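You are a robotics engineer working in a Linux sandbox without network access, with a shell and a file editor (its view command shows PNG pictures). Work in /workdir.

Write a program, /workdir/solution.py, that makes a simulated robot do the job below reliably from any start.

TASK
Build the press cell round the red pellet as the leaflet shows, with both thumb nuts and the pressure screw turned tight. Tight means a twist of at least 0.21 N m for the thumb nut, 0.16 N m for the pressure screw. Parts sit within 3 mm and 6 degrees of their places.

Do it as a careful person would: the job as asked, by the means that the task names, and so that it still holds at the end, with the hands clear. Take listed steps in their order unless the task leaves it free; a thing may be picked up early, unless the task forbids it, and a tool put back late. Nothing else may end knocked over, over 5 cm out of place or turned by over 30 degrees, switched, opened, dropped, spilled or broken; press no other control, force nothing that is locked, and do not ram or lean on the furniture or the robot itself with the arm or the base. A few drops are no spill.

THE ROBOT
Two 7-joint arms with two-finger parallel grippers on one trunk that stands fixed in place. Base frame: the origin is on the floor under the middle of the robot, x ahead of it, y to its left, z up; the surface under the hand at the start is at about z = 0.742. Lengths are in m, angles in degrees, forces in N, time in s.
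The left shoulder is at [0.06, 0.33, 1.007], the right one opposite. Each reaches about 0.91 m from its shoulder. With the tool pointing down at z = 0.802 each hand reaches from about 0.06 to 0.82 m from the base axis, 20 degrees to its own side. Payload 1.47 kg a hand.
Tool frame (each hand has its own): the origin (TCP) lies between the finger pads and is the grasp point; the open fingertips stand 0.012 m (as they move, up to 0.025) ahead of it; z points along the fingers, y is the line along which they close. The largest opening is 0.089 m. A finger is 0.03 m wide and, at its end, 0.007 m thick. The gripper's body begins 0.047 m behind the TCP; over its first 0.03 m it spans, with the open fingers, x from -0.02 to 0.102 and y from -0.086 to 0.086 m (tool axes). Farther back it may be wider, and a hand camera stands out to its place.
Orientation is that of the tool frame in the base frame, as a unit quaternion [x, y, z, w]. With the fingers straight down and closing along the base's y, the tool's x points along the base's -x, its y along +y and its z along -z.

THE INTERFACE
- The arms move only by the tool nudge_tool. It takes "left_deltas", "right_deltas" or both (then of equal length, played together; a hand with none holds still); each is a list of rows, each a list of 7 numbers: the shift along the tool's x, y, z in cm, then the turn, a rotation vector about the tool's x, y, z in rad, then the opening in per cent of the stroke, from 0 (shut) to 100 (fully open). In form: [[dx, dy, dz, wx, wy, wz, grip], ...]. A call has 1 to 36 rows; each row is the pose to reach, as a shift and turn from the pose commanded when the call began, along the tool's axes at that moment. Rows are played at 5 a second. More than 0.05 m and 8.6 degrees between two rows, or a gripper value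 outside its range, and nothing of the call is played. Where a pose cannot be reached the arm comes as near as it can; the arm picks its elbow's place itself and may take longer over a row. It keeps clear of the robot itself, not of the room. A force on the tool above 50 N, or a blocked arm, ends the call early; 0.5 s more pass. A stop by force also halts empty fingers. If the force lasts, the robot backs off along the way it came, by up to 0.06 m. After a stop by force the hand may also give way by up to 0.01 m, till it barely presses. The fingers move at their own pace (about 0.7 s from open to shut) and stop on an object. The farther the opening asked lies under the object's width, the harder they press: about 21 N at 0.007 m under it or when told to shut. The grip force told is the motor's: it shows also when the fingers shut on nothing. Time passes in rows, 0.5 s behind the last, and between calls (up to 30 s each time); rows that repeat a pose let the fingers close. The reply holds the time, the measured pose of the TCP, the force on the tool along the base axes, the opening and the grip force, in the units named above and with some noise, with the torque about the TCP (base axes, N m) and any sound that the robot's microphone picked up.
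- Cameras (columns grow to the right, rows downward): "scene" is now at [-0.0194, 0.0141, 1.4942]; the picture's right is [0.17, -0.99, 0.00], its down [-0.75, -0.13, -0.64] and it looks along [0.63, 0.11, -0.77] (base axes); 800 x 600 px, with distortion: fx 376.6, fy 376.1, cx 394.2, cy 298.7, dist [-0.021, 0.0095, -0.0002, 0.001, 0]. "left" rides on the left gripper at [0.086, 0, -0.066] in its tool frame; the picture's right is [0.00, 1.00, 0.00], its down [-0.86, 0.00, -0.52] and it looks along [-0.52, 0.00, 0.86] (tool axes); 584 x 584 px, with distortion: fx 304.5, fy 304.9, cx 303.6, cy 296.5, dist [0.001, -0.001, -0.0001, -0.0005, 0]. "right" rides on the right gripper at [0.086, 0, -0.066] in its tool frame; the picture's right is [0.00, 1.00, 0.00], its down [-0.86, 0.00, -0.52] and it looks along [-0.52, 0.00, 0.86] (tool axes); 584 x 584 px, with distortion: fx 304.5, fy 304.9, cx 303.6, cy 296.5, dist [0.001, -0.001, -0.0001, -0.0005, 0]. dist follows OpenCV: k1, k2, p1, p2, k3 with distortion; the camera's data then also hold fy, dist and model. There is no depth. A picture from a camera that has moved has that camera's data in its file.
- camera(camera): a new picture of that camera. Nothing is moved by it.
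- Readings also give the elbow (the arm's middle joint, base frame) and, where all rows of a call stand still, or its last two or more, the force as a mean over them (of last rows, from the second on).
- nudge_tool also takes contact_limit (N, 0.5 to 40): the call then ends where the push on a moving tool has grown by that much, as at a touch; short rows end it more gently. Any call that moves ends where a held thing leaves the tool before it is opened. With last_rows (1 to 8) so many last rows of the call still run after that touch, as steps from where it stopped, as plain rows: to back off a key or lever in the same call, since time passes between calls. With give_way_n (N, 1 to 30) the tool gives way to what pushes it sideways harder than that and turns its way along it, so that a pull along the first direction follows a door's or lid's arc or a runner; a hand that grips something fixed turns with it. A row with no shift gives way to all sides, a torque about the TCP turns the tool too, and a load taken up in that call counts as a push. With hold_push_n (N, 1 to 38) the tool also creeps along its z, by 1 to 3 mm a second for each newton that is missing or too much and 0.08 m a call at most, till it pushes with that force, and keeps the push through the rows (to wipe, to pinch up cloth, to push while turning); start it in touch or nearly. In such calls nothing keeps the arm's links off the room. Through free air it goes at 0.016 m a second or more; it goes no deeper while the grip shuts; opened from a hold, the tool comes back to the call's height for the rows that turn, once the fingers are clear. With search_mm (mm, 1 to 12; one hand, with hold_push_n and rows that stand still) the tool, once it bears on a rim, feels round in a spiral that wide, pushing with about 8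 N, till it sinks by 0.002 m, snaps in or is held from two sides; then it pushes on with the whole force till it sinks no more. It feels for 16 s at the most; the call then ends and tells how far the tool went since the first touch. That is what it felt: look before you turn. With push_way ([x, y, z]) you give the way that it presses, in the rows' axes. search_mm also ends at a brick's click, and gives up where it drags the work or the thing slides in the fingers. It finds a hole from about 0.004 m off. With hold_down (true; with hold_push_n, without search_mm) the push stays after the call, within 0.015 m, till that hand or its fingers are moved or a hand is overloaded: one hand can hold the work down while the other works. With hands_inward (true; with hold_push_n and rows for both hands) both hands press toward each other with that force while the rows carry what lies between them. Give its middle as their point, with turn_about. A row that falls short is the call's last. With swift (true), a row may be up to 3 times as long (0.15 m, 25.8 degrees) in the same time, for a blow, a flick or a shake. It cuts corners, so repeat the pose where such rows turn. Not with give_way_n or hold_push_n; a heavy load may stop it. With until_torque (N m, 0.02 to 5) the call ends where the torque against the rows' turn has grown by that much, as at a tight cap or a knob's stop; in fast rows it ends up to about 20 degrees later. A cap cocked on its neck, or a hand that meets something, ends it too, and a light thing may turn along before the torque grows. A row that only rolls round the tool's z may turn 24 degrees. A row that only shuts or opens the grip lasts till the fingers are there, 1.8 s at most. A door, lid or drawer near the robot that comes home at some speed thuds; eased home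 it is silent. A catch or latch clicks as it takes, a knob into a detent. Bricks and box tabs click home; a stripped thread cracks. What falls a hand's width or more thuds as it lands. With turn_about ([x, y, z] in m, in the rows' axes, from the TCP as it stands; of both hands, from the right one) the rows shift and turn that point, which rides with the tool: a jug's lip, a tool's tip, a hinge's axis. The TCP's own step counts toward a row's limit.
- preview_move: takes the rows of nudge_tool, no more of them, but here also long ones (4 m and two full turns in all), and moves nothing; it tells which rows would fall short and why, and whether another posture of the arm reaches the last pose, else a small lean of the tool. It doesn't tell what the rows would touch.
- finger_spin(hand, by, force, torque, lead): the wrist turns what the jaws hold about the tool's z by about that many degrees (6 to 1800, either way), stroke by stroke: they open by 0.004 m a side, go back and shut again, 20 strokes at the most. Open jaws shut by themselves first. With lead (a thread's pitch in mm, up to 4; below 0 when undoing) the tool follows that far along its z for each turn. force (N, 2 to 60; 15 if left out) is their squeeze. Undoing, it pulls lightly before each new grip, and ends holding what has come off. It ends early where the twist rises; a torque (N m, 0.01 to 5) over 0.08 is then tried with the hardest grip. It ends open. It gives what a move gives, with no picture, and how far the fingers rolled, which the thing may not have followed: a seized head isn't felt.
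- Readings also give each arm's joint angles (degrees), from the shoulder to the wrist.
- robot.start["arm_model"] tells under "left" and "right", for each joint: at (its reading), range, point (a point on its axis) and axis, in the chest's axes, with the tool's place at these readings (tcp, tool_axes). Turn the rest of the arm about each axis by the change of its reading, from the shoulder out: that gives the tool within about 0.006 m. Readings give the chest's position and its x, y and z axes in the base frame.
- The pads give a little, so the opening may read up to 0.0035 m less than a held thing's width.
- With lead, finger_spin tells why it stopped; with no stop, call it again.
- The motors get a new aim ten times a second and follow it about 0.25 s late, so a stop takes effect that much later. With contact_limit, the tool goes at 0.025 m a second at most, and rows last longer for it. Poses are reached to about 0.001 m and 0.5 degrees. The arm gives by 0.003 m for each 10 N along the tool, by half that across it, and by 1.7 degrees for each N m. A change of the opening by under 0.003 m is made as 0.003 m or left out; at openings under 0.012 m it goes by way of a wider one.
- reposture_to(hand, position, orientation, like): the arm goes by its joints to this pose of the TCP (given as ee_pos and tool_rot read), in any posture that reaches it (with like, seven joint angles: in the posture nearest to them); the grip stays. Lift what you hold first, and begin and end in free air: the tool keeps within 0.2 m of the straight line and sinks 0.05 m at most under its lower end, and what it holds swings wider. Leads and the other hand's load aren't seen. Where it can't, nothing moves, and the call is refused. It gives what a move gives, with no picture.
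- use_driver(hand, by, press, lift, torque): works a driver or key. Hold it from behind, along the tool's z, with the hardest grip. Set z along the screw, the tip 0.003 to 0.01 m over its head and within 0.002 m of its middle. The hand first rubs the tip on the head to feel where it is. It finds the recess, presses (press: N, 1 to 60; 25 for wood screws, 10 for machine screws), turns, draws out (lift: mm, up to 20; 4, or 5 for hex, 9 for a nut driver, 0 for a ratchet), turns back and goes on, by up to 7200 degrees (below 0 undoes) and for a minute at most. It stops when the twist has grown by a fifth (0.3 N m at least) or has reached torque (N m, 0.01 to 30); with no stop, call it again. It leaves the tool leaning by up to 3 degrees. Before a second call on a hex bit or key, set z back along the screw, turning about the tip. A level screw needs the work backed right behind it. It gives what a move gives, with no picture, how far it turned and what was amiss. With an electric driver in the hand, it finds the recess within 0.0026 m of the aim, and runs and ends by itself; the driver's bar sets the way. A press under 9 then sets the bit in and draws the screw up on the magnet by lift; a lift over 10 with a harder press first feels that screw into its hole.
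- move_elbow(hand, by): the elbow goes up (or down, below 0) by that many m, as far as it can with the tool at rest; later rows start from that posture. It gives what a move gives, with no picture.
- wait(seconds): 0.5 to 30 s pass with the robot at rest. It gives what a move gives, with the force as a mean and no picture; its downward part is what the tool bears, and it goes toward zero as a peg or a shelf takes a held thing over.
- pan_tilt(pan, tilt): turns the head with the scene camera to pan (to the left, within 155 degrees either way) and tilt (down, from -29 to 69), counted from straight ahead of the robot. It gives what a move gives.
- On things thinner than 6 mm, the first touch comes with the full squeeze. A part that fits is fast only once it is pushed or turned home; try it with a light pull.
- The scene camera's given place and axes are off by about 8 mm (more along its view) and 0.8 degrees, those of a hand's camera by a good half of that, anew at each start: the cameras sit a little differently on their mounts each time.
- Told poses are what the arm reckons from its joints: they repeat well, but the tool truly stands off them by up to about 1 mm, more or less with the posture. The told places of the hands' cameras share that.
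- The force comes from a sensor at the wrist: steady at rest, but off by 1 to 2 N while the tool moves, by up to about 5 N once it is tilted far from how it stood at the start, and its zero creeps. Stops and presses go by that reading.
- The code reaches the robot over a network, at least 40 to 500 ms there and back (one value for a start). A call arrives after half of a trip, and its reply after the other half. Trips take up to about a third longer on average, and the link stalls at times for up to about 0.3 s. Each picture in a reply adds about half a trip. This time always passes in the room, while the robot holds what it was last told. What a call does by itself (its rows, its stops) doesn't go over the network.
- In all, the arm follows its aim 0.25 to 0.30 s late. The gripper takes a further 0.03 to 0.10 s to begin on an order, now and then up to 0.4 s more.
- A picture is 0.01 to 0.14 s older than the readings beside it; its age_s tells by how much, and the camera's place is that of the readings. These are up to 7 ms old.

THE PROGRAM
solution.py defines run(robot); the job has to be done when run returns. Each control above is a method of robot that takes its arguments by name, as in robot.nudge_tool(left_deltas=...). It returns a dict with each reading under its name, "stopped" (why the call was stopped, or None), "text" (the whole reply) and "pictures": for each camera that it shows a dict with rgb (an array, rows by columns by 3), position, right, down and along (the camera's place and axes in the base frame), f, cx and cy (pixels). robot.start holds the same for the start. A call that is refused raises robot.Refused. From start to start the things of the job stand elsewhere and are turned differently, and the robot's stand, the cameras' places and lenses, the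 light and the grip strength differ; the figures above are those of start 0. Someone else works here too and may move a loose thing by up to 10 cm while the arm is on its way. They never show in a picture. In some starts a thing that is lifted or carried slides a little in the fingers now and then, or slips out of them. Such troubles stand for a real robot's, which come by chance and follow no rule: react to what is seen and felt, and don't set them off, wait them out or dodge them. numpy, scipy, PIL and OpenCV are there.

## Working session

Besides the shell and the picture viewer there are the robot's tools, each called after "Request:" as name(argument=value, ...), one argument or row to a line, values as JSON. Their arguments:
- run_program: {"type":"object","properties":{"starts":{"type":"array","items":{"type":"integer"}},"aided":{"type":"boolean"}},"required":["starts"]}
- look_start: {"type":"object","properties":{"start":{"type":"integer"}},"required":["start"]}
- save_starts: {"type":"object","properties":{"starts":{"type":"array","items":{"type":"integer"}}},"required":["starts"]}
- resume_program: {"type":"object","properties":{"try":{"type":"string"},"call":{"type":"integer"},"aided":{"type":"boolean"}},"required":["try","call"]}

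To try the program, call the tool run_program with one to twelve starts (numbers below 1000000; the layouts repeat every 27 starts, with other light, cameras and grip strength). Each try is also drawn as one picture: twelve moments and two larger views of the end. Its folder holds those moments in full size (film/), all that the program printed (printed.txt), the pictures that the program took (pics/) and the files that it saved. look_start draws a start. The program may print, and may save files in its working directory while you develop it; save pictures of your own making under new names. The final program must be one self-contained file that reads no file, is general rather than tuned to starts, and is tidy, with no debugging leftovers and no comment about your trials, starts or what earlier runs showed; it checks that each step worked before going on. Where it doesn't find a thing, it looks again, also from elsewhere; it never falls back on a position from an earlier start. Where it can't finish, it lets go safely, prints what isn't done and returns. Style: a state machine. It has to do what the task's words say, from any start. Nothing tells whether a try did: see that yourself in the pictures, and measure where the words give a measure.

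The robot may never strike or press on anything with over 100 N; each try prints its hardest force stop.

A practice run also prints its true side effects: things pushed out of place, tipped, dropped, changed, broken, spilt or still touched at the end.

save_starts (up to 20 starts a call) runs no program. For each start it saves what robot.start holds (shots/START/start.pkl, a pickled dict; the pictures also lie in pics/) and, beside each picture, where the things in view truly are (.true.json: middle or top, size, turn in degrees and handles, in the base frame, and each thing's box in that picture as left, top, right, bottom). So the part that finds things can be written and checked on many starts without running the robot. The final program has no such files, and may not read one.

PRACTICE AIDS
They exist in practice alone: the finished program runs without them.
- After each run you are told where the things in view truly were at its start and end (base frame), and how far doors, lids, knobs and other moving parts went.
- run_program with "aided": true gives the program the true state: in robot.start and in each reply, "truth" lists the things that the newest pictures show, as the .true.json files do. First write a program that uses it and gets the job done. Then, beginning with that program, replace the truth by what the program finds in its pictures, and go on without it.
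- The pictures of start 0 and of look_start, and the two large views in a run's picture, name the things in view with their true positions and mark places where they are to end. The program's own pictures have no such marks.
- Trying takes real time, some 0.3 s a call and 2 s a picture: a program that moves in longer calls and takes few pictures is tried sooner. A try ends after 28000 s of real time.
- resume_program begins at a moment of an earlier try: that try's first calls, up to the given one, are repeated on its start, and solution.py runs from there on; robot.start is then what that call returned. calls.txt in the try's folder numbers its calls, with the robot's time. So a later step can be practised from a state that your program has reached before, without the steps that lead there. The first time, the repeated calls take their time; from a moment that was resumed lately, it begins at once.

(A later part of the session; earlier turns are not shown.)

Request:
run_program(
  starts=[223,224,225,226,227,228,229,230,231,232,233,234],
)

```text
start 223: the program ran to its end; ended at 1350 s after 507 calls; force stops 0; side effects: none; picture: runs/055_start223/film.png
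truly, at the start (base frame, m): press cell frame middle [0.632, 0.046, 0.809], turned -31.0 degrees; white insulator middle [0.583, 0.255, 0.753], turned -90.0 degrees; steel anvil middle [0.645, 0.317, 0.759], turned -90.0 degrees; beige sleeve middle [0.583, 0.193, 0.763], turned -90.0 degrees; blue jacket middle [0.707, 0.317, 0.758], turned -90.0 degrees; red pellet middle [0.645, 0.255, 0.751], turned -90.0 degrees; brass plunger middle [0.707, 0.193, 0.761], turned -90.0 degrees; black insulator middle [0.583, 0.317, 0.753], turned -90.0 degrees; blue bridge middle [0.703, -0.243, 0.755], turned -98.0 degrees; thick washer middle [0.651, -0.173, 0.755], turned -98.0 degrees; thick washer middle [0.642, -0.234, 0.755], turned -98.0 degrees; thumb nut middle [0.593, -0.165, 0.753], turned 82.0 degrees; thumb nut middle [0.585, -0.226, 0.753], turned 82.0 degrees; pressure screw middle [0.633, -0.296, 0.771], turned 82.0 degrees; towel middle [0.575, 0.582, 0.759], its own corners [[0.536, 0.509, 0.743], [0.499, 0.605, 0.743], [0.546, 0.728, 0.743], [0.709, 0.551, 0.743]], 34% lying open; white clamp tray middle [0.644, -0.235, 0.753], turned -98.0 degrees
truly, at the end (base frame, m): press cell frame middle [0.495, 0.029, 0.809], turned 17.0 degrees; white insulator middle [0.495, 0.029, 0.761], turned -119.0 degrees; beige sleeve middle [0.495, 0.029, 0.792], turned -108.0 degrees; blue jacket middle [0.495, 0.029, 0.791], turned -122.0 degrees; black insulator middle [0.496, 0.03, 0.832], turned -116.0 degrees; blue bridge middle [0.496, 0.029, 0.857], turned -163.0 degrees; thumb nut middle [0.562, 0.049, 0.871], turned 110.0 degrees; thumb nut middle [0.428, 0.009, 0.871], turned 46.0 degrees; pressure screw middle [0.496, 0.029, 0.865], turned 120.0 degrees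; towel middle [0.575, 0.582, 0.759], its own corners [[0.536, 0.509, 0.743], [0.499, 0.605, 0.743], [0.546, 0.728, 0.743], [0.709, 0.551, 0.743]], 34% lying open; grey piston tray middle [0.645, 0.255, 0.75], turned -90.0 degrees; white clamp tray middle [0.643, -0.235, 0.753], turned -98.0 degrees; blue lab t-shirt middle [0.485, -0.771, 0.781], its own corners (two of the hem, then the upper outer ends) [[0.621, -0.815, 0.742], [0.485, -0.789, 0.741], [0.571, -0.694, 0.743], [0.555, -0.85, 0.741]], the middle of its top edge [0.345, -0.762, 0.749], 13% lying open

start 224: the program ran to its end; ended at 1399 s after 543 calls; force stops 0; side effects: none; picture: runs/055_start224/film.png
truly, at the start (base frame, m): press cell frame middle [0.656, 0.091, 0.809], turned 72.0 degrees; white insulator middle [0.624, 0.317, 0.753], turned -92.0 degrees; steel anvil middle [0.688, 0.377, 0.759], turned -92.0 degrees; beige sleeve middle [0.622, 0.255, 0.763], turned -92.0 degrees; blue jacket middle [0.75, 0.375, 0.758], turned -92.0 degrees; red pellet middle [0.686, 0.315, 0.751], turned -92.0 degrees; brass plunger middle [0.746, 0.251, 0.761], turned -92.0 degrees; black insulator middle [0.626, 0.379, 0.753], turned -92.0 degrees; blue bridge middle [0.754, -0.163, 0.755], turned -91.0 degrees; thick washer middle [0.693, -0.101, 0.755], turned -91.0 degrees; thick washer middle [0.692, -0.163, 0.755], turned -91.0 degrees; thumb nut middle [0.635, -0.1, 0.753], turned 89.0 degrees; thumb nut middle [0.634, -0.162, 0.753], turned 89.0 degrees; pressure screw middle [0.691, -0.225, 0.771], turned 89.0 degrees; white clamp tray middle [0.694, -0.163, 0.753], turned -91.0 degrees
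truly, at the end (base frame, m): press cell frame middle [0.492, 0.042, 0.809], turned 28.0 degrees; white insulator middle [0.492, 0.042, 0.761], turned -118.0 degrees; beige sleeve middle [0.491, 0.042, 0.792], turned -103.0 degrees; blue jacket middle [0.492, 0.041, 0.791], turned -110.0 degrees; black insulator middle [0.492, 0.042, 0.832], turned -134.0 degrees; blue bridge middle [0.491, 0.042, 0.857], turned -152.0 degrees; thumb nut middle [0.43, 0.008, 0.871], turned 179.0 degrees; thumb nut middle [0.553, 0.075, 0.871], turned 44.0 degrees; pressure screw middle [0.491, 0.042, 0.865], turned 122.0 degrees; grey piston tray middle [0.686, 0.315, 0.75], turned -92.0 degrees; towel middle [0.625, 0.632, 0.759], its own corners [[0.586, 0.56, 0.743], [0.549, 0.655, 0.743], [0.596, 0.778, 0.743], [0.759, 0.601, 0.743]], 34% lying open; blue lab t-shirt middle [0.536, -0.721, 0.781], its own corners (two of the hem, then the upper outer ends) [[0.672, -0.765, 0.742], [0.535, -0.739, 0.741], [0.622, -0.644, 0.743], [0.605, -0.8, 0.741]], the middle of its top edge [0.396, -0.712, 0.749], 13% lying open; white clamp tray middle [0.694, -0.163, 0.753], turned -91.0 degrees

start 225: the program ran to its end; ended at 1358 s after 508 calls; force stops 0; side effects: none; picture: runs/055_start225/film.png
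truly, at the start (base frame, m): press cell frame middle [0.595, 0.039, 0.809], turned 161.0 degrees; white insulator middle [0.568, 0.299, 0.753], turned -88.0 degrees; steel anvil middle [0.629, 0.363, 0.759], turned -88.0 degrees; beige sleeve middle [0.57, 0.237, 0.763], turned -88.0 degrees; blue jacket middle [0.691, 0.364, 0.758], turned -88.0 degrees; red pellet middle [0.63, 0.301, 0.751], turned -88.0 degrees; brass plunger middle [0.694, 0.241, 0.761], turned -88.0 degrees; black insulator middle [0.567, 0.361, 0.753], turned -88.0 degrees; blue bridge middle [0.701, -0.18, 0.755], turned -96.0 degrees; thick washer middle [0.645, -0.113, 0.755], turned -96.0 degrees; thick washer middle [0.639, -0.175, 0.755], turned -96.0 degrees; thumb nut middle [0.587, -0.107, 0.753], turned 84.0 degrees; thumb nut middle [0.581, -0.169, 0.753], turned 84.0 degrees; pressure screw middle [0.633, -0.236, 0.771], turned 84.0 degrees; grey piston tray middle [0.63, 0.301, 0.75], turned -88.0 degrees; white clamp tray middle [0.641, -0.175, 0.753], turned -96.0 degrees
truly, at the end (base frame, m): press cell frame middle [0.493, 0.019, 0.809], turned -168.0 degrees; white insulator middle [0.493, 0.019, 0.761], turned -120.0 degrees; beige sleeve middle [0.493, 0.019, 0.792], turned -115.0 degrees; blue jacket middle [0.493, 0.02, 0.791], turned -126.0 degrees; black insulator middle [0.492, 0.02, 0.832], turned -127.0 degrees; blue bridge middle [0.494, 0.019, 0.857], turned 12.0 degrees; thick washer middle [0.561, 0.034, 0.862], turned -118.0 degrees; thumb nut middle [0.562, 0.033, 0.871], turned 105.0 degrees; thumb nut middle [0.425, 0.004, 0.871], turned 48.0 degrees; pressure screw middle [0.494, 0.019, 0.865], turned 118.0 degrees; grey piston tray middle [0.63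, 0.301, 0.75], turned -88.0 degrees; towel middle [0.575, 0.632, 0.759], its own corners [[0.536, 0.56, 0.743], [0.499, 0.655, 0.743], [0.546, 0.778, 0.743], [0.709, 0.601, 0.743]], 34% lying open; blue lab t-shirt middle [0.486, -0.721, 0.781], its own corners (two of the hem, then the upper outer ends) [[0.622, -0.765, 0.742], [0.485, -0.739, 0.741], [0.572, -0.644, 0.743], [0.555, -0.8, 0.741]], the middle of its top edge [0.346, -0.712, 0.749], 13% lying open; white clamp tray middle [0.641, -0.175, 0.753], turned -96.0 degrees

start 226: the program ran to its end; ended at 1283 s after 574 calls; force stops 0; side effects: none; picture: runs/055_start226/film.png
truly, at the start (base frame, m): press cell frame middle [0.651, -0.026, 0.809], turned 62.0 degrees; white insulator middle [0.57, 0.213, 0.753], turned -88.0 degrees; steel anvil middle [0.629, 0.277, 0.759], turned -88.0 degrees; beige sleeve middle [0.572, 0.151, 0.763], turned -88.0 degrees; blue jacket middle [0.691, 0.28, 0.758], turned -88.0 degrees; red pellet middle [0.632, 0.215, 0.751], turned -88.0 degrees; brass plunger middle [0.696, 0.156, 0.761], turned -88.0 degrees; black insulator middle [0.567, 0.275, 0.753], turned -88.0 degrees; blue bridge middle [0.71, -0.271, 0.755], turned -88.0 degrees; thick washer middle [0.646, -0.211, 0.755], turned -88.0 degrees; thick washer middle [0.648, -0.273, 0.755], turned -88.0 degrees; thumb nut middle [0.588, -0.214, 0.753], turned 92.0 degrees; thumb nut middle [0.59, -0.276, 0.753], turned 92.0 degrees; pressure screw middle [0.65, -0.335, 0.771], turned 92.0 degrees; towel middle [0.575, 0.532, 0.759], its own corners [[0.536, 0.46, 0.743], [0.499, 0.555, 0.743], [0.546, 0.678, 0.743], [0.709, 0.501, 0.743]], 34% lying open; white clamp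 tray middle [0.65, -0.273, 0.753], turned -88.0 degrees
truly, at the end (base frame, m): press cell frame middle [0.493, -0.024, 0.809], turned -17.0 degrees; white insulator middle [0.493, -0.024, 0.761], turned -154.0 degrees; beige sleeve middle [0.493, -0.024, 0.792], turned -132.0 degrees; blue jacket middle [0.493, -0.024, 0.791], turned -147.0 degrees; black insulator middle [0.493, -0.023, 0.832], turned -146.0 degrees; blue bridge middle [0.493, -0.023, 0.857], turned -17.0 degrees; thick washer middle [0.425, -0.004, 0.862], turned -112.0 degrees; thumb nut middle [0.426, -0.003, 0.871], turned 107.0 degrees; thumb nut middle [0.56, -0.044, 0.871], turned -176.0 degrees; pressure screw middle [0.493, -0.023, 0.865], turned 129.0 degrees; towel middle [0.575, 0.532, 0.759], its own corners [[0.536, 0.46, 0.743], [0.499, 0.555, 0.743], [0.546, 0.678, 0.743], [0.709, 0.501, 0.743]], 34% lying open; white clamp tray middle [0.65, -0.273, 0.753], turned -88.0 degrees; grey piston tray middle [0.632, 0.215, 0.75], turned -88.0 degrees; blue lab t-shirt middle [0.486, -0.821, 0.781], its own corners (two of the hem, then the upper outer ends) [[0.622, -0.865, 0.742], [0.485, -0.839, 0.741], [0.572, -0.744, 0.743], [0.555, -0.9, 0.741]], the middle of its top edge [0.346, -0.812, 0.749], 13% lying open

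start 227: the program ran to its end; ended at 1354 s after 523 calls; force stops 0; side effects: none; picture: runs/055_start227/film.png
truly, at the start (base frame, m): press cell frame middle [0.672, 0.032, 0.809], turned 156.0 degrees; white insulator middle [0.636, 0.247, 0.753], turned -87.0 degrees; steel anvil middle [0.695, 0.312, 0.759], turned -87.0 degrees; beige sleeve middle [0.64, 0.185, 0.763], turned -87.0 degrees; blue jacket middle [0.757, 0.315, 0.758], turned -87.0 degrees; red pellet middle [0.698, 0.25, 0.751], turned -87.0 degrees; brass plunger middle [0.763, 0.191, 0.761], turned -87.0 degrees; black insulator middle [0.633, 0.308, 0.753], turned -87.0 degrees; blue bridge middle [0.752, -0.223, 0.755], turned -89.0 degrees; thick washer middle [0.689, -0.162, 0.755], turned -89.0 degrees; thick washer middle [0.69, -0.224, 0.755], turned -89.0 degrees; thumb nut middle [0.631, -0.162, 0.753], turned 91.0 degrees; thumb nut middle [0.632, -0.224, 0.753], turned 91.0 degrees; pressure screw middle [0.691, -0.286, 0.771], turned 91.0 degrees; white clamp tray middle [0.692, -0.224, 0.753], turned -89.0 degrees; towel middle [0.625, 0.582, 0.759], its own corners [[0.586, 0.51, 0.743], [0.549, 0.605, 0.743], [0.596, 0.728, 0.743], [0.759, 0.551, 0.743]], 34% lying open
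truly, at the end (base frame, m): press cell frame middle [0.495, 0.02, 0.809], turned -168.0 degrees; white insulator middle [0.495, 0.02, 0.761], turned -123.0 degrees; beige sleeve middle [0.494, 0.02, 0.792], turned -109.0 degrees; blue jacket middle [0.494, 0.02, 0.791], turned -123.0 degrees; black insulator middle [0.495, 0.02, 0.832], turned -121.0 degrees; blue bridge middle [0.495, 0.019, 0.857], turned 12.0 degrees; thumb nut middle [0.426, 0.005, 0.871], turned -175.0 degrees; thumb nut middle [0.563, 0.034, 0.871], turned 104.0 degrees; pressure screw middle [0.495, 0.019, 0.865], turned 135.0 degrees; towel middle [0.625, 0.582, 0.759], its own corners [[0.586, 0.51, 0.743], [0.549, 0.605, 0.743], [0.596, 0.728, 0.743], [0.759, 0.551, 0.743]], 34% lying open; grey piston tray middle [0.698, 0.25, 0.75], turned -87.0 degrees; white clamp tray middle [0.692, -0.224, 0.753], turned -89.0 degrees; blue lab t-shirt middle [0.536, -0.771, 0.781], its own corners (two of the hem, then the upper outer ends) [[0.672, -0.815, 0.742], [0.535, -0.789, 0.741], [0.622, -0.694, 0.743], [0.605, -0.85, 0.741]], the middle of its top edge [0.396, -0.762, 0.749], 13% lying open

start 228: the program ran to its end; ended at 1168 s after 519 calls; force stops 0; side effects: none; picture: runs/055_start228/film.png
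truly, at the start (base frame, m): press cell frame middle [0.619, 0.014, 0.809], turned 1.0 degrees; white insulator middle [0.583, 0.265, 0.753], turned -91.0 degrees; steel anvil middle [0.645, 0.326, 0.759], turned -91.0 degrees; beige sleeve middle [0.582, 0.203, 0.763], turned -91.0 degrees; blue jacket middle [0.707, 0.326, 0.758], turned -91.0 degrees; red pellet middle [0.645, 0.264, 0.751], turned -91.0 degrees; brass plunger middle [0.706, 0.202, 0.761], turned -91.0 degrees; black insulator middle [0.583, 0.327, 0.753], turned -91.0 degrees; blue bridge middle [0.711, -0.214, 0.755], turned -89.0 degrees; thick washer middle [0.648, -0.153, 0.755], turned -89.0 degrees; thick washer middle [0.649, -0.215, 0.755], turned -89.0 degrees; thumb nut middle [0.59, -0.155, 0.753], turned 91.0 degrees; thumb nut middle [0.591, -0.217, 0.753], turned 91.0 degrees; pressure screw middle [0.65, -0.277, 0.771], turned 91.0 degrees; white clamp tray middle [0.651, -0.215, 0.753], turned -89.0 degrees; grey piston tray middle [0.645, 0.264, 0.75], turned -91.0 degrees
truly, at the end (base frame, m): press cell frame middle [0.498, 0.008, 0.809], turned 4.0 degrees; white insulator middle [0.498, 0.008, 0.761], turned -133.0 degrees; beige sleeve middle [0.498, 0.008, 0.792], turned -121.0 degrees; blue jacket middle [0.498, 0.008, 0.791], turned -133.0 degrees; black insulator middle [0.498, 0.008, 0.832], turned -133.0 degrees; blue bridge middle [0.498, 0.009, 0.857], turned 4.0 degrees; thick washer middle [0.428, 0.004, 0.862], turned -104.0 degrees; thumb nut middle [0.428, 0.003, 0.871], turned 110.0 degrees; thumb nut middle [0.568, 0.013, 0.871], turned 35.0 degrees; pressure screw middle [0.498, 0.009, 0.865], turned 129.0 degrees; towel middle [0.575, 0.582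, 0.759], its own corners [[0.536, 0.51, 0.743], [0.499, 0.605, 0.743], [0.546, 0.728, 0.743], [0.709, 0.551, 0.743]], 34% lying open; grey piston tray middle [0.645, 0.264, 0.75], turned -91.0 degrees; white clamp tray middle [0.65, -0.215, 0.753], turned -89.0 degrees; blue lab t-shirt middle [0.486, -0.771, 0.781], its own corners (two of the hem, then the upper outer ends) [[0.622, -0.815, 0.742], [0.485, -0.789, 0.741], [0.572, -0.694, 0.743], [0.555, -0.85, 0.741]], the middle of its top edge [0.346, -0.762, 0.749], 13% lying open

start 229: the program ran to its end; ended at 1349 s after 561 calls; force stops 0; side effects: none; picture: runs/055_start229/film.png
truly, at the start (base frame, m): press cell frame middle [0.588, 0.159, 0.809], turned 52.0 degrees; white insulator middle [0.569, 0.397, 0.753], turned -91.0 degrees; steel anvil middle [0.632, 0.458, 0.759], turned -91.0 degrees; beige sleeve middle [0.568, 0.335, 0.763], turned -91.0 degrees; blue jacket middle [0.694, 0.457, 0.758], turned -91.0 degrees; red pellet middle [0.631, 0.396, 0.751], turned -91.0 degrees; brass plunger middle [0.692, 0.333, 0.761], turned -91.0 degrees; black insulator middle [0.57, 0.459, 0.753], turned -91.0 degrees; blue bridge middle [0.705, -0.07, 0.755], turned -90.0 degrees; thick washer middle [0.643, -0.008, 0.755], turned -90.0 degrees; thick washer middle [0.643, -0.07, 0.755], turned -90.0 degrees; thumb nut middle [0.585, -0.008, 0.753], turned 90.0 degrees; thumb nut middle [0.585, -0.07, 0.753], turned 90.0 degrees; pressure screw middle [0.643, -0.132, 0.771], turned 90.0 degrees; grey piston tray middle [0.631, 0.396, 0.75], turned -91.0 degrees; white clamp tray middle [0.645, -0.07, 0.753], turned -90.0 degrees
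truly, at the end (base frame, m): press cell frame middle [0.474, 0.07, 0.809], turned 53.0 degrees; white insulator middle [0.474, 0.069, 0.761], turned -93.0 degrees; beige sleeve middle [0.474, 0.07, 0.792], turned -84.0 degrees; blue jacket middle [0.474, 0.07, 0.791], turned -94.0 degrees; black insulator middle [0.475, 0.069, 0.832], turned -133.0 degrees; blue bridge middle [0.474, 0.069, 0.857], turned -127.0 degrees; thick washer middle [0.433, 0.013, 0.862], turned -146.0 degrees; thumb nut middle [0.515, 0.126, 0.871], turned 99.0 degrees; thumb nut middle [0.432, 0.013, 0.871], turned -174.0 degrees; pressure screw middle [0.474, 0.069, 0.865], turned 118.0 degrees; blue lab t-shirt middle [0.486, -0.621, 0.781], its own corners (two of the hem, then the upper outer ends) [[0.622, -0.665, 0.742], [0.485, -0.639, 0.741], [0.572, -0.544, 0.743], [0.555, -0.7, 0.741]], the middle of its top edge [0.346, -0.612, 0.749], 13% lying open; grey piston tray middle [0.631, 0.396, 0.75], turned -91.0 degrees; towel middle [0.575, 0.732, 0.759], its own corners [[0.536, 0.66, 0.743], [0.499, 0.755, 0.743], [0.546, 0.878, 0.743], [0.709, 0.701, 0.743]], 34% lying open

start 230: the program ran to its end; ended at 1203 s after 523 calls; force stops 0; side effects: none; picture: runs/055_start230/film.png
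truly, at the start (base frame, m): press cell frame middle [0.585, 0.065, 0.809], turned -163.0 degrees; white insulator middle [0.589, 0.308, 0.753], turned -86.0 degrees; steel anvil middle [0.647, 0.374, 0.759], turned -86.0 degrees; beige sleeve middle [0.593, 0.247, 0.763], turned -86.0 degrees; blue jacket middle [0.709, 0.378, 0.758], turned -86.0 degrees; red pellet middle [0.651, 0.312, 0.751], turned -86.0 degrees; brass plunger middle [0.716, 0.255, 0.761], turned -86.0 degrees; black insulator middle [0.585, 0.37, 0.753], turned -86.0 degrees; blue bridge middle [0.704, -0.161, 0.755], turned -84.0 degrees; thick washer middle [0.635, -0.107, 0.755], turned -84.0 degrees; thick washer middle [0.642, -0.168, 0.755], turned -84.0 degrees; thumb nut middle [0.578, -0.113, 0.753], turned 96.0 degrees; thumb nut middle [0.585, -0.175, 0.753], turned 96.0 degrees; pressure screw middle [0.649, -0.23, 0.771], turned 96.0 degrees; white clamp tray middle [0.644, -0.168, 0.753], turned -84.0 degrees; grey piston tray middle [0.651, 0.312, 0.75], turned -86.0 degrees
truly, at the end (base frame, m): press cell frame middle [0.495, 0.033, 0.809], turned -158.0 degrees; white insulator middle [0.494, 0.033, 0.761], turned -116.0 degrees; beige sleeve middle [0.495, 0.032, 0.792], turned -104.0 degrees; blue jacket middle [0.495, 0.032, 0.791], turned -116.0 degrees; black insulator middle [0.494, 0.033, 0.832], turned -125.0 degrees; blue bridge middle [0.495, 0.033, 0.857], turned -158.0 degrees; thick washer middle [0.43, 0.007, 0.862], turned -111.0 degrees; thumb nut middle [0.43, 0.006, 0.871], turned 115.0 degrees; thumb nut middle [0.559, 0.059, 0.871], turned 40.0 degrees; pressure screw middle [0.495, 0.033, 0.865], turned 136.0 degrees; towel middle [0.575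, 0.632, 0.759], its own corners [[0.536, 0.56, 0.743], [0.499, 0.655, 0.743], [0.546, 0.778, 0.743], [0.709, 0.601, 0.743]], 34% lying open; grey piston tray middle [0.65, 0.312, 0.75], turned -86.0 degrees; blue lab t-shirt middle [0.486, -0.721, 0.781], its own corners (two of the hem, then the upper outer ends) [[0.622, -0.765, 0.742], [0.485, -0.739, 0.741], [0.572, -0.644, 0.743], [0.555, -0.8, 0.741]], the middle of its top edge [0.346, -0.712, 0.749], 13% lying open; white clamp tray middle [0.644, -0.168, 0.753], turned -84.0 degrees

start 231: the program ran to its end; ended at 1779 s after 685 calls; force stops 0; side effects: none; picture: runs/055_start231/film.png
truly, at the start (base frame, m): press cell frame middle [0.615, 0.164, 0.809], turned 176.0 degrees; white insulator middle [0.583, 0.405, 0.753], turned -90.0 degrees; steel anvil middle [0.645, 0.467, 0.759], turned -90.0 degrees; beige sleeve middle [0.583, 0.343, 0.763], turned -90.0 degrees; blue jacket middle [0.707, 0.467, 0.758], turned -90.0 degrees; red pellet middle [0.645, 0.405, 0.751], turned -90.0 degrees; brass plunger middle [0.707, 0.343, 0.761], turned -90.0 degrees; black insulator middle [0.583, 0.467, 0.753], turned -90.0 degrees; blue bridge middle [0.697, -0.069, 0.755], turned -93.0 degrees; thick washer middle [0.638, -0.003, 0.755], turned -93.0 degrees; thick washer middle [0.635, -0.065, 0.755], turned -93.0 degrees; thumb nut middle [0.58, 0.0, 0.753], turned 87.0 degrees; thumb nut middle [0.577, -0.062, 0.753], turned 87.0 degrees; pressure screw middle [0.632, -0.127, 0.771], turned 87.0 degrees; grey piston tray middle [0.645, 0.405, 0.75], turned -90.0 degrees; blue lab t-shirt middle [0.486, -0.621, 0.781], its own corners (two of the hem, then the upper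 outer ends) [[0.622, -0.665, 0.742], [0.485, -0.639, 0.741], [0.572, -0.544, 0.743], [0.555, -0.7, 0.741]], the middle of its top edge [0.346, -0.612, 0.749], 13% lying open
truly, at the end (base frame, m): press cell frame middle [0.473, 0.071, 0.809], turned -128.0 degrees; white insulator middle [0.473, 0.071, 0.761], turned -89.0 degrees; beige sleeve middle [0.473, 0.071, 0.792], turned -87.0 degrees; blue jacket middle [0.473, 0.072, 0.791], turned -86.0 degrees; black insulator middle [0.474, 0.071, 0.832], turned 148.0 degrees; blue bridge middle [0.473, 0.07, 0.857], turned -128.0 degrees; thick washer middle [0.517, 0.126, 0.862], turned -141.0 degrees; thumb nut middle [0.516, 0.126, 0.871], turned 122.0 degrees; thumb nut middle [0.429, 0.016, 0.871], turned 47.0 degrees; pressure screw middle [0.473, 0.07, 0.865], turned -4.0 degrees; blue lab t-shirt middle [0.486, -0.621, 0.781], its own corners (two of the hem, then the upper outer ends) [[0.622, -0.665, 0.742], [0.485, -0.639, 0.741], [0.572, -0.544, 0.743], [0.555, -0.7, 0.741]], the middle of its top edge [0.346, -0.612, 0.749], 13% lying open; grey piston tray middle [0.645, 0.405, 0.75], turned -90.0 degrees; towel middle [0.575, 0.732, 0.759], its own corners [[0.536, 0.66, 0.743], [0.499, 0.755, 0.743], [0.546, 0.878, 0.743], [0.709, 0.701, 0.743]], 34% lying open

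start 232: the program ran to its end; ended at 1392 s after 582 calls; force stops 0; side effects: none; picture: runs/055_start232/film.png
truly, at the start (base frame, m): press cell frame middle [0.563, 0.047, 0.809], turned 31.0 degrees; white insulator middle [0.588, 0.3, 0.753], turned -92.0 degrees; steel anvil middle [0.652, 0.359, 0.759], turned -92.0 degrees; beige sleeve middle [0.585, 0.238, 0.763], turned -92.0 degrees; blue jacket middle [0.714, 0.356, 0.758], turned -92.0 degrees; red pellet middle [0.65, 0.297, 0.751], turned -92.0 degrees; brass plunger middle [0.709, 0.233, 0.761], turned -92.0 degrees; black insulator middle [0.59, 0.362, 0.753], turned -92.0 degrees; blue bridge middle [0.705, -0.165, 0.755], turned -88.0 degrees; thick washer middle [0.64, -0.105, 0.755], turned -88.0 degrees; thick washer middle [0.643, -0.167, 0.755], turned -88.0 degrees; thumb nut middle [0.583, -0.108, 0.753], turned 92.0 degrees; thumb nut middle [0.585, -0.17, 0.753], turned 92.0 degrees; pressure screw middle [0.646, -0.229, 0.771], turned 92.0 degrees; white clamp tray middle [0.645, -0.167, 0.753], turned -88.0 degrees; grey piston tray middle [0.65, 0.297, 0.75], turned -92.0 degrees
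truly, at the end (base frame, m): press cell frame middle [0.495, 0.029, 0.809], turned 20.0 degrees; white insulator middle [0.495, 0.028, 0.761], turned -112.0 degrees; beige sleeve middle [0.495, 0.028, 0.792], turned -109.0 degrees; blue jacket middle [0.495, 0.028, 0.791], turned -117.0 degrees; black insulator middle [0.494, 0.028, 0.832], turned -130.0 degrees; blue bridge middle [0.495, 0.029, 0.857], turned -160.0 degrees; thick washer middle [0.429, 0.005, 0.862], turned -114.0 degrees; thumb nut middle [0.429, 0.005, 0.871], turned 112.0 degrees; thumb nut middle [0.56, 0.052, 0.871], turned 40.0 degrees; pressure screw middle [0.495, 0.029, 0.865], turned 131.0 degrees; towel middle [0.575, 0.632, 0.759], its own corners [[0.536, 0.56, 0.743], [0.499, 0.655, 0.743], [0.546, 0.778, 0.743], [0.709, 0.601, 0.743]], 34% lying open; grey piston tray middle [0.65, 0.297, 0.75], turned -92.0 degrees; blue lab t-shirt middle [0.486, -0.721, 0.781], its own corners (two of the hem, then the upper outer ends) [[0.622, -0.765, 0.742], [0.485, -0.739, 0.741], [0.572, -0.644, 0.743], [0.555, -0.8, 0.741]], the middle of its top edge [0.346, -0.712, 0.749], 13% lying open; white clamp tray middle [0.645, -0.167, 0.753], turned -88.0 degrees

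start 233: the program ran to its end; ended at 1276 s after 523 calls; force stops 0; side effects: none; picture: runs/055_start233/film.png
truly, at the start (base frame, m): press cell frame middle [0.621, -0.083, 0.809], turned -163.0 degrees; white insulator middle [0.576, 0.208, 0.753], turned -92.0 degrees; steel anvil middle [0.64, 0.268, 0.759], turned -92.0 degrees; beige sleeve middle [0.574, 0.146, 0.763], turned -92.0 degrees; blue jacket middle [0.702, 0.266, 0.758], turned -92.0 degrees; red pellet middle [0.638, 0.206, 0.751], turned -92.0 degrees; brass plunger middle [0.698, 0.142, 0.761], turned -92.0 degrees; black insulator middle [0.578, 0.27, 0.753], turned -92.0 degrees; blue bridge middle [0.702, -0.29, 0.755], turned -96.0 degrees; thick washer middle [0.646, -0.222, 0.755], turned -96.0 degrees; thick washer middle [0.64, -0.284, 0.755], turned -96.0 degrees; thumb nut middle [0.588, -0.217, 0.753], turned 84.0 degrees; thumb nut middle [0.582, -0.278, 0.753], turned 84.0 degrees; pressure screw middle [0.634, -0.346, 0.771], turned 84.0 degrees; grey piston tray middle [0.638, 0.206, 0.75], turned -92.0 degrees; white clamp tray middle [0.642, -0.284, 0.753], turned -96.0 degrees
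truly, at the end (base frame, m): press cell frame middle [0.487, -0.041, 0.809], turned 149.0 degrees; white insulator middle [0.487, -0.041, 0.761], turned -165.0 degrees; beige sleeve middle [0.487, -0.041, 0.792], turned -149.0 degrees; blue jacket middle [0.487, -0.042, 0.791], turned -166.0 degrees; black insulator middle [0.488, -0.041, 0.832], turned -162.0 degrees; blue bridge middle [0.486, -0.041, 0.857], turned -30.0 degrees; thick washer middle [0.427, -0.005, 0.862], turned -114.0 degrees; thick washer middle [0.546, -0.076, 0.862], turned -26.0 degrees; thumb nut middle [0.426, -0.005, 0.871], turned 113.0 degrees; thumb nut middle [0.547, -0.076, 0.871], turned 27.0 degrees; pressure screw middle [0.486, -0.041, 0.865], turned 125.0 degrees; towel middle [0.575, 0.532, 0.759], its own corners [[0.536, 0.46, 0.743], [0.499, 0.555, 0.743], [0.546, 0.678, 0.743], [0.709, 0.501, 0.743]], 34% lying open; white clamp tray middle [0.642, -0.284, 0.753], turned -96.0 degrees; grey piston tray middle [0.638, 0.206, 0.75], turned -92.0 degrees; blue lab t-shirt middle [0.486, -0.821, 0.781], its own corners (two of the hem, then the upper outer ends) [[0.622, -0.865, 0.742], [0.485, -0.839, 0.741], [0.572, -0.744, 0.743], [0.555, -0.9, 0.741]], the middle of its top edge [0.346, -0.812, 0.749], 13% lying open

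start 234: the program ran to its end; ended at 1224 s after 522 calls; force stops 0; side effects: none; picture: runs/055_start234/film.png
truly, at the start (base frame, m): press cell frame middle [0.614, 0.156, 0.809], turned 33.0 degrees; white insulator middle [0.57, 0.369, 0.753], turned -88.0 degrees; steel anvil middle [0.63, 0.433, 0.759], turned -88.0 degrees; beige sleeve middle [0.572, 0.307, 0.763], turned -88.0 degrees; blue jacket middle [0.692, 0.435, 0.758], turned -88.0 degrees; red pellet middle [0.632, 0.371, 0.751], turned -88.0 degrees; brass plunger middle [0.695, 0.311, 0.761], turned -88.0 degrees; black insulator middle [0.568, 0.431, 0.753], turned -88.0 degrees; blue bridge middle [0.705, -0.12, 0.755], turned -90.0 degrees; thick washer middle [0.643, -0.058, 0.755], turned -90.0 degrees; thick washer middle [0.643, -0.12, 0.755], turned -90.0 degrees; thumb nut middle [0.585, -0.058, 0.753], turned 90.0 degrees; thumb nut middle [0.585, -0.12, 0.753], turned 90.0 degrees; pressure screw middle [0.643, -0.182, 0.771], turned 90.0 degrees; white clamp tray middle [0.645, -0.12, 0.753], turned -90.0 degrees; towel middle [0.575, 0.682, 0.759], its own corners [[0.536, 0.61, 0.743], [0.499, 0.705, 0.743], [0.546, 0.828, 0.743], [0.709, 0.651, 0.743]], 34% lying open
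truly, at the end (base frame, m): press cell frame middle [0.475, 0.064, 0.809], turned 49.0 degrees; white insulator middle [0.475, 0.064, 0.761], turned -173.0 degrees; beige sleeve middle [0.475, 0.064, 0.792], turned -170.0 degrees; blue jacket middle [0.475, 0.064, 0.791], turned 179.0 degrees; black insulator middle [0.475, 0.064, 0.832], turned -133.0 degrees; blue bridge middle [0.476, 0.064, 0.857], turned -131.0 degrees; thick washer middle [0.429, 0.011, 0.862], turned -151.0 degrees; thumb nut middle [0.429, 0.011, 0.871], turned 103.0 degrees; thumb nut middle [0.521, 0.117, 0.871], turned 46.0 degrees; pressure screw middle [0.476, 0.064, 0.865], turned 127.0 degrees; grey piston tray middle [0.631, 0.371, 0.75], turned -88.0 degrees; blue lab t-shirt middle [0.486, -0.671, 0.781], its own corners (two of the hem, then the upper outer ends) [[0.622, -0.715, 0.742], [0.485, -0.689, 0.741], [0.572, -0.594, 0.743], [0.555, -0.75, 0.741]], the middle of its top edge [0.346, -0.662, 0.749], 13% lying open; towel middle [0.575, 0.682, 0.759], its own corners [[0.536, 0.61, 0.743], [0.499, 0.705, 0.743], [0.546, 0.828, 0.743], [0.709, 0.651, 0.743]], 34% lying open; white clamp tray middle [0.644, -0.12, 0.753], turned -90.0 degrees
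```

```bash
cd /workdir && md5sum solution.py && wc -l solution.py && grep -c wait runs/055_start*/calls.txt; wc -l runs/055_start*/calls.txt; wc -c runs/055_start*/printed.txt
```

```text
9ffd6758893832b699f28b39e781c60b  solution.py
1564 solution.py
runs/055_start223/calls.txt:0
runs/055_start224/calls.txt:1
runs/055_start225/calls.txt:0
runs/055_start226/calls.txt:0
runs/055_start227/calls.txt:0
runs/055_start228/calls.txt:0
runs/055_start229/calls.txt:0
runs/055_start230/calls.txt:0
runs/055_start231/calls.txt:3
runs/055_start232/calls.txt:0
runs/055_start233/calls.txt:0
runs/055_start234/calls.txt:0
   507 runs/055_start223/calls.txt
   543 runs/055_start224/calls.txt
   508 runs/055_start225/calls.txt
   574 runs/055_start226/calls.txt
   523 runs/055_start227/calls.txt
   519 runs/055_start228/calls.txt
   561 runs/055_start229/calls.txt
   523 runs/055_start230/calls.txt
   685 runs/055_start231/calls.txt
   582 runs/055_start232/calls.txt
   523 runs/055_start233/calls.txt
   522 runs/055_start234/calls.txt
  6570 total
0 runs/055_start223/printed.txt
0 runs/055_start224/printed.txt
0 runs/055_start225/printed.txt
0 runs/055_start226/printed.txt
0 runs/055_start227/printed.txt
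0 runs/055_start228/printed.txt
0 runs/055_start229/printed.txt
0 runs/055_start230/printed.txt
0 runs/055_start231/printed.txt
0 runs/055_start232/printed.txt
0 runs/055_start233/printed.txt
0 runs/055_start234/printed.txt
0 total
```

```bash
cd /workdir && cat solution.py | sed -n 1,60p; grep -n "^def \|^class \|    def " solution.py
```

```text
"""Builds the press cell round the red pellet, as a state machine.

Each hand camera is calibrated on its own fingers.  Things are found and
measured by fitting their outlines to the pictures, set down by touch, and
checked in a new picture before the next step of the leaflet begins.
Lengths are in m, except in the tables of shapes, which are in mm.
"""
from collections import Counter
from contextlib import suppress
from copy import copy
from dataclasses import dataclass
from itertools import product

import cv2
import numpy as np
from scipy.spatial.transform import Rotation

MM = 0.001
UP = np.array([0.0, 0.0, 1.0])
BENCH_Z = 0.742
TRAY_FLOOR, TRAY_RIM = 0.0037, 0.011


# ------------------------------------------------------------------ geometry

def turn(vector_deg):
    return Rotation.from_rotvec(np.radians(vector_deg)).as_matrix()


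def heading(deg):
    return np.array([np.cos(np.radians(deg)), np.sin(np.radians(deg)), 0.0])


def bearing(vector):
    return float(np.degrees(np.arctan2(vector[1], vector[0])))


def wrapped(deg, period=360.0):
    return (deg + period / 2) % period - period / 2


def apart(a, b):
    """The level distance between two points."""
    return float(np.hypot(a[0] - b[0], a[1] - b[1]))


def at_height(point, z):
    return np.array([point[0], point[1], z])


@dataclass
class Pose:
    pos: np.ndarray
    rot: np.ndarray

    @staticmethod
    def upright(pos, yaw=0.0):
        return Pose(np.array(pos, float), turn(UP * yaw))

    @property
26:def turn(vector_deg):
30:def heading(deg):
34:def bearing(vector):
38:def wrapped(deg, period=360.0):
42:def apart(a, b):
47:def at_height(point, z):
52:class Pose:
57:    def upright(pos, yaw=0.0):
61:    def yaw(self):
65:    def tilt(self):
68:    def outer(self, points):
71:    def inner(self, points):
74:    def inverse(self):
77:    def __matmul__(self, other):
80:    def moved(self, step):
85:def rays_hit_box(points, eye, box):
93:def rays_hit_tube(points, eye, tube):
105:class Shape:
113:    def __init__(self, tubes, rims, hems=(), slab=None):
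119:    def hides(self, points, eye):
129:    def outline(self, eye):
133:        def line(a, b, spacing):
182:def finger_advance(width):
187:def tip_ahead(width):
191:def finger_outline(width):
202:def hand_boxes(width):
207:def sample(image, pixels, how=cv2.INTER_LINEAR):
214:class Picture:
217:    def __init__(self, shot, tcp, width, mount):
230:    def bare(self):
235:    def behind(self, things):
241:    def to_pixels(self, points):
251:    def project(self, points):
254:    def colours(self, points):
257:    def shows(self, points):
268:    def trace(self, shape, pose):
275:    def edges(self, pixels, normals, reach, brightening=False):
290:    def agreement(self, pixels, normals):
297:    def edge_maps(self, count):
306:def with_normals(project, points, ways):
313:def robust_step(residuals, values, spread, scale, rounds=4):
328:def calibrate(pictures):
347:def refine_mount(pictures, shift):
351:    def outline(values, i):
363:        def misses(values):
374:class Match:
380:def fit(pictures, shape, guess, spread, reaches=(4, 2.5, 1.5)):
399:        def misses(values):
411:def evidence(pictures, shape, pose, toll=0.35):
437:class Kind:
450:    def __post_init__(self):
511:def tint(colours):
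515:def mat_tint(pictures):
523:def likeness(colours, tints, mat):
534:def stencil(radius, pitch):
539:def weighted_mean(image, weights, pattern=1.0):
544:def rim_votes(colours, radius, grain, pitch):
555:def slab_votes(alike, shown, kind, pitch):
568:def spot(picture, kind, mat, around, reach):
602:def spot_colour(picture, kind, mat, around, reach):
619:def on_mat(picture, mat, points):
623:def floor_near(pictures, mat, pos, radius):
629:def rims_near(pictures, kind, mat, pose):
642:def measure_loose(pictures, kind, mat, guess):
656:def is_lookalike(pictures, kind, mat, guess, score):
666:def measure_tumbled(pictures, kind, mat, around, standing):
675:    def sag(tilt):
680:    def best_shift(pose):
705:def measure_seated(pictures, kind, place, rise):
707:    def match(height):
716:def pellet_share(pictures, mat, place):
725:def measure_held(picture, kind, held):
727:    def match(pose, play):
740:def lean_of(held):
759:class Slipped(Exception):
763:def lean_and_yaw(rot):
771:def clearance(tool, width, obstacles):
782:class Arm:
793:    def __init__(self, robot, side):
802:    def note(self, reply):
811:    def reading(self, name):
815:    def yaw(self):
818:    def azimuth(self, pos):
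821:    def swivel(self, pos, yaw):
824:    def sideways(self, pos, swivel=90):
828:    def overreach(self, pos, lean):
833:    def lean_for(self, pos):
838:    def stance(self, pos, yaw, pitch=0.0):
842:    def play(self, steps, **options):
848:    def move(self, goal, stride=0.035, **options):
866:    def settle(self, goal, marks=FINGERTIPS):
887:    def shift(self, by, stride=0.035, **options):
890:    def rise(self, z):
894:    def travel(self, pos, yaw, over=TRAVEL_Z):
902:    def feel(self, by, limit=3.0, pace=1.0 * MM):
908:    def jaws(self, opening):
912:    def take(self, span):
919:    def roll(self, degrees, rows):
922:    def spin(self, degrees, torque, pitch):
930:    def look(self):
934:    def take_posture(self):
940:    def park(self):
944:    def calibrate_camera(self):
959:class Step:
971:    def __post_init__(self):
1007:class Failure(Exception):
1011:class Job:
1014:    def __init__(self, robot):
1036:    def run(self):
1052:    def step(self):
1056:    def arm(self):
1059:    def cell(self):
1065:    def posts(self):
1068:    def frame_is_near(self):
1072:    def obstacles(self):
1079:    def snags_at(self, place):
1082:    def room(self, tool, width, place):
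1090:    def best_yaw(self, pos, width, yaws=None):
1095:    def use(self, side):
1100:    def use_arm_for(self, place):
1105:    def look(self):
1111:    def other_yaw(self, pos, yaw):
1115:    def two_views(self, pos, yaw, over=TRAVEL_Z):
1123:    def measure_frame(self, pictures, guess):
1135:    def prepare(self):
1148:    def find_frame(self):
1168:    def draw_frame(self):
1194:    def candidates(self, picture, kind):
1206:    def find_part(self):
1232:    def examine(self):
1256:    def grasp_pose(self):
1263:    def grasp(self):
1274:    def miss(self):
1281:    def dismiss(self):
1286:    def rescue(self):
1310:    def close_on(self, tool, span, depth, slack):
1325:    def lift(self):
1340:    def see_hold(self, picture):
1351:    def lost(self):
1360:    def resting_stance(self):
1377:    def set_down(self):
1394:    def headroom(self):
1398:    def carry(self):
1425:    def height(self):
1429:    def seat(self):
1448:    def centre(self):
1457:    def knob_grip(self, yaw):
1462:    def start_thread(self):
1467:    def regrip(self):
1475:    def run_down(self):
1486:    def tighten(self):
1508:    def release(self):
1515:    def inspect(self):
1546:    def withdraw(self):
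1552:    def give_up(self, failure):
1563:def run(robot):
```

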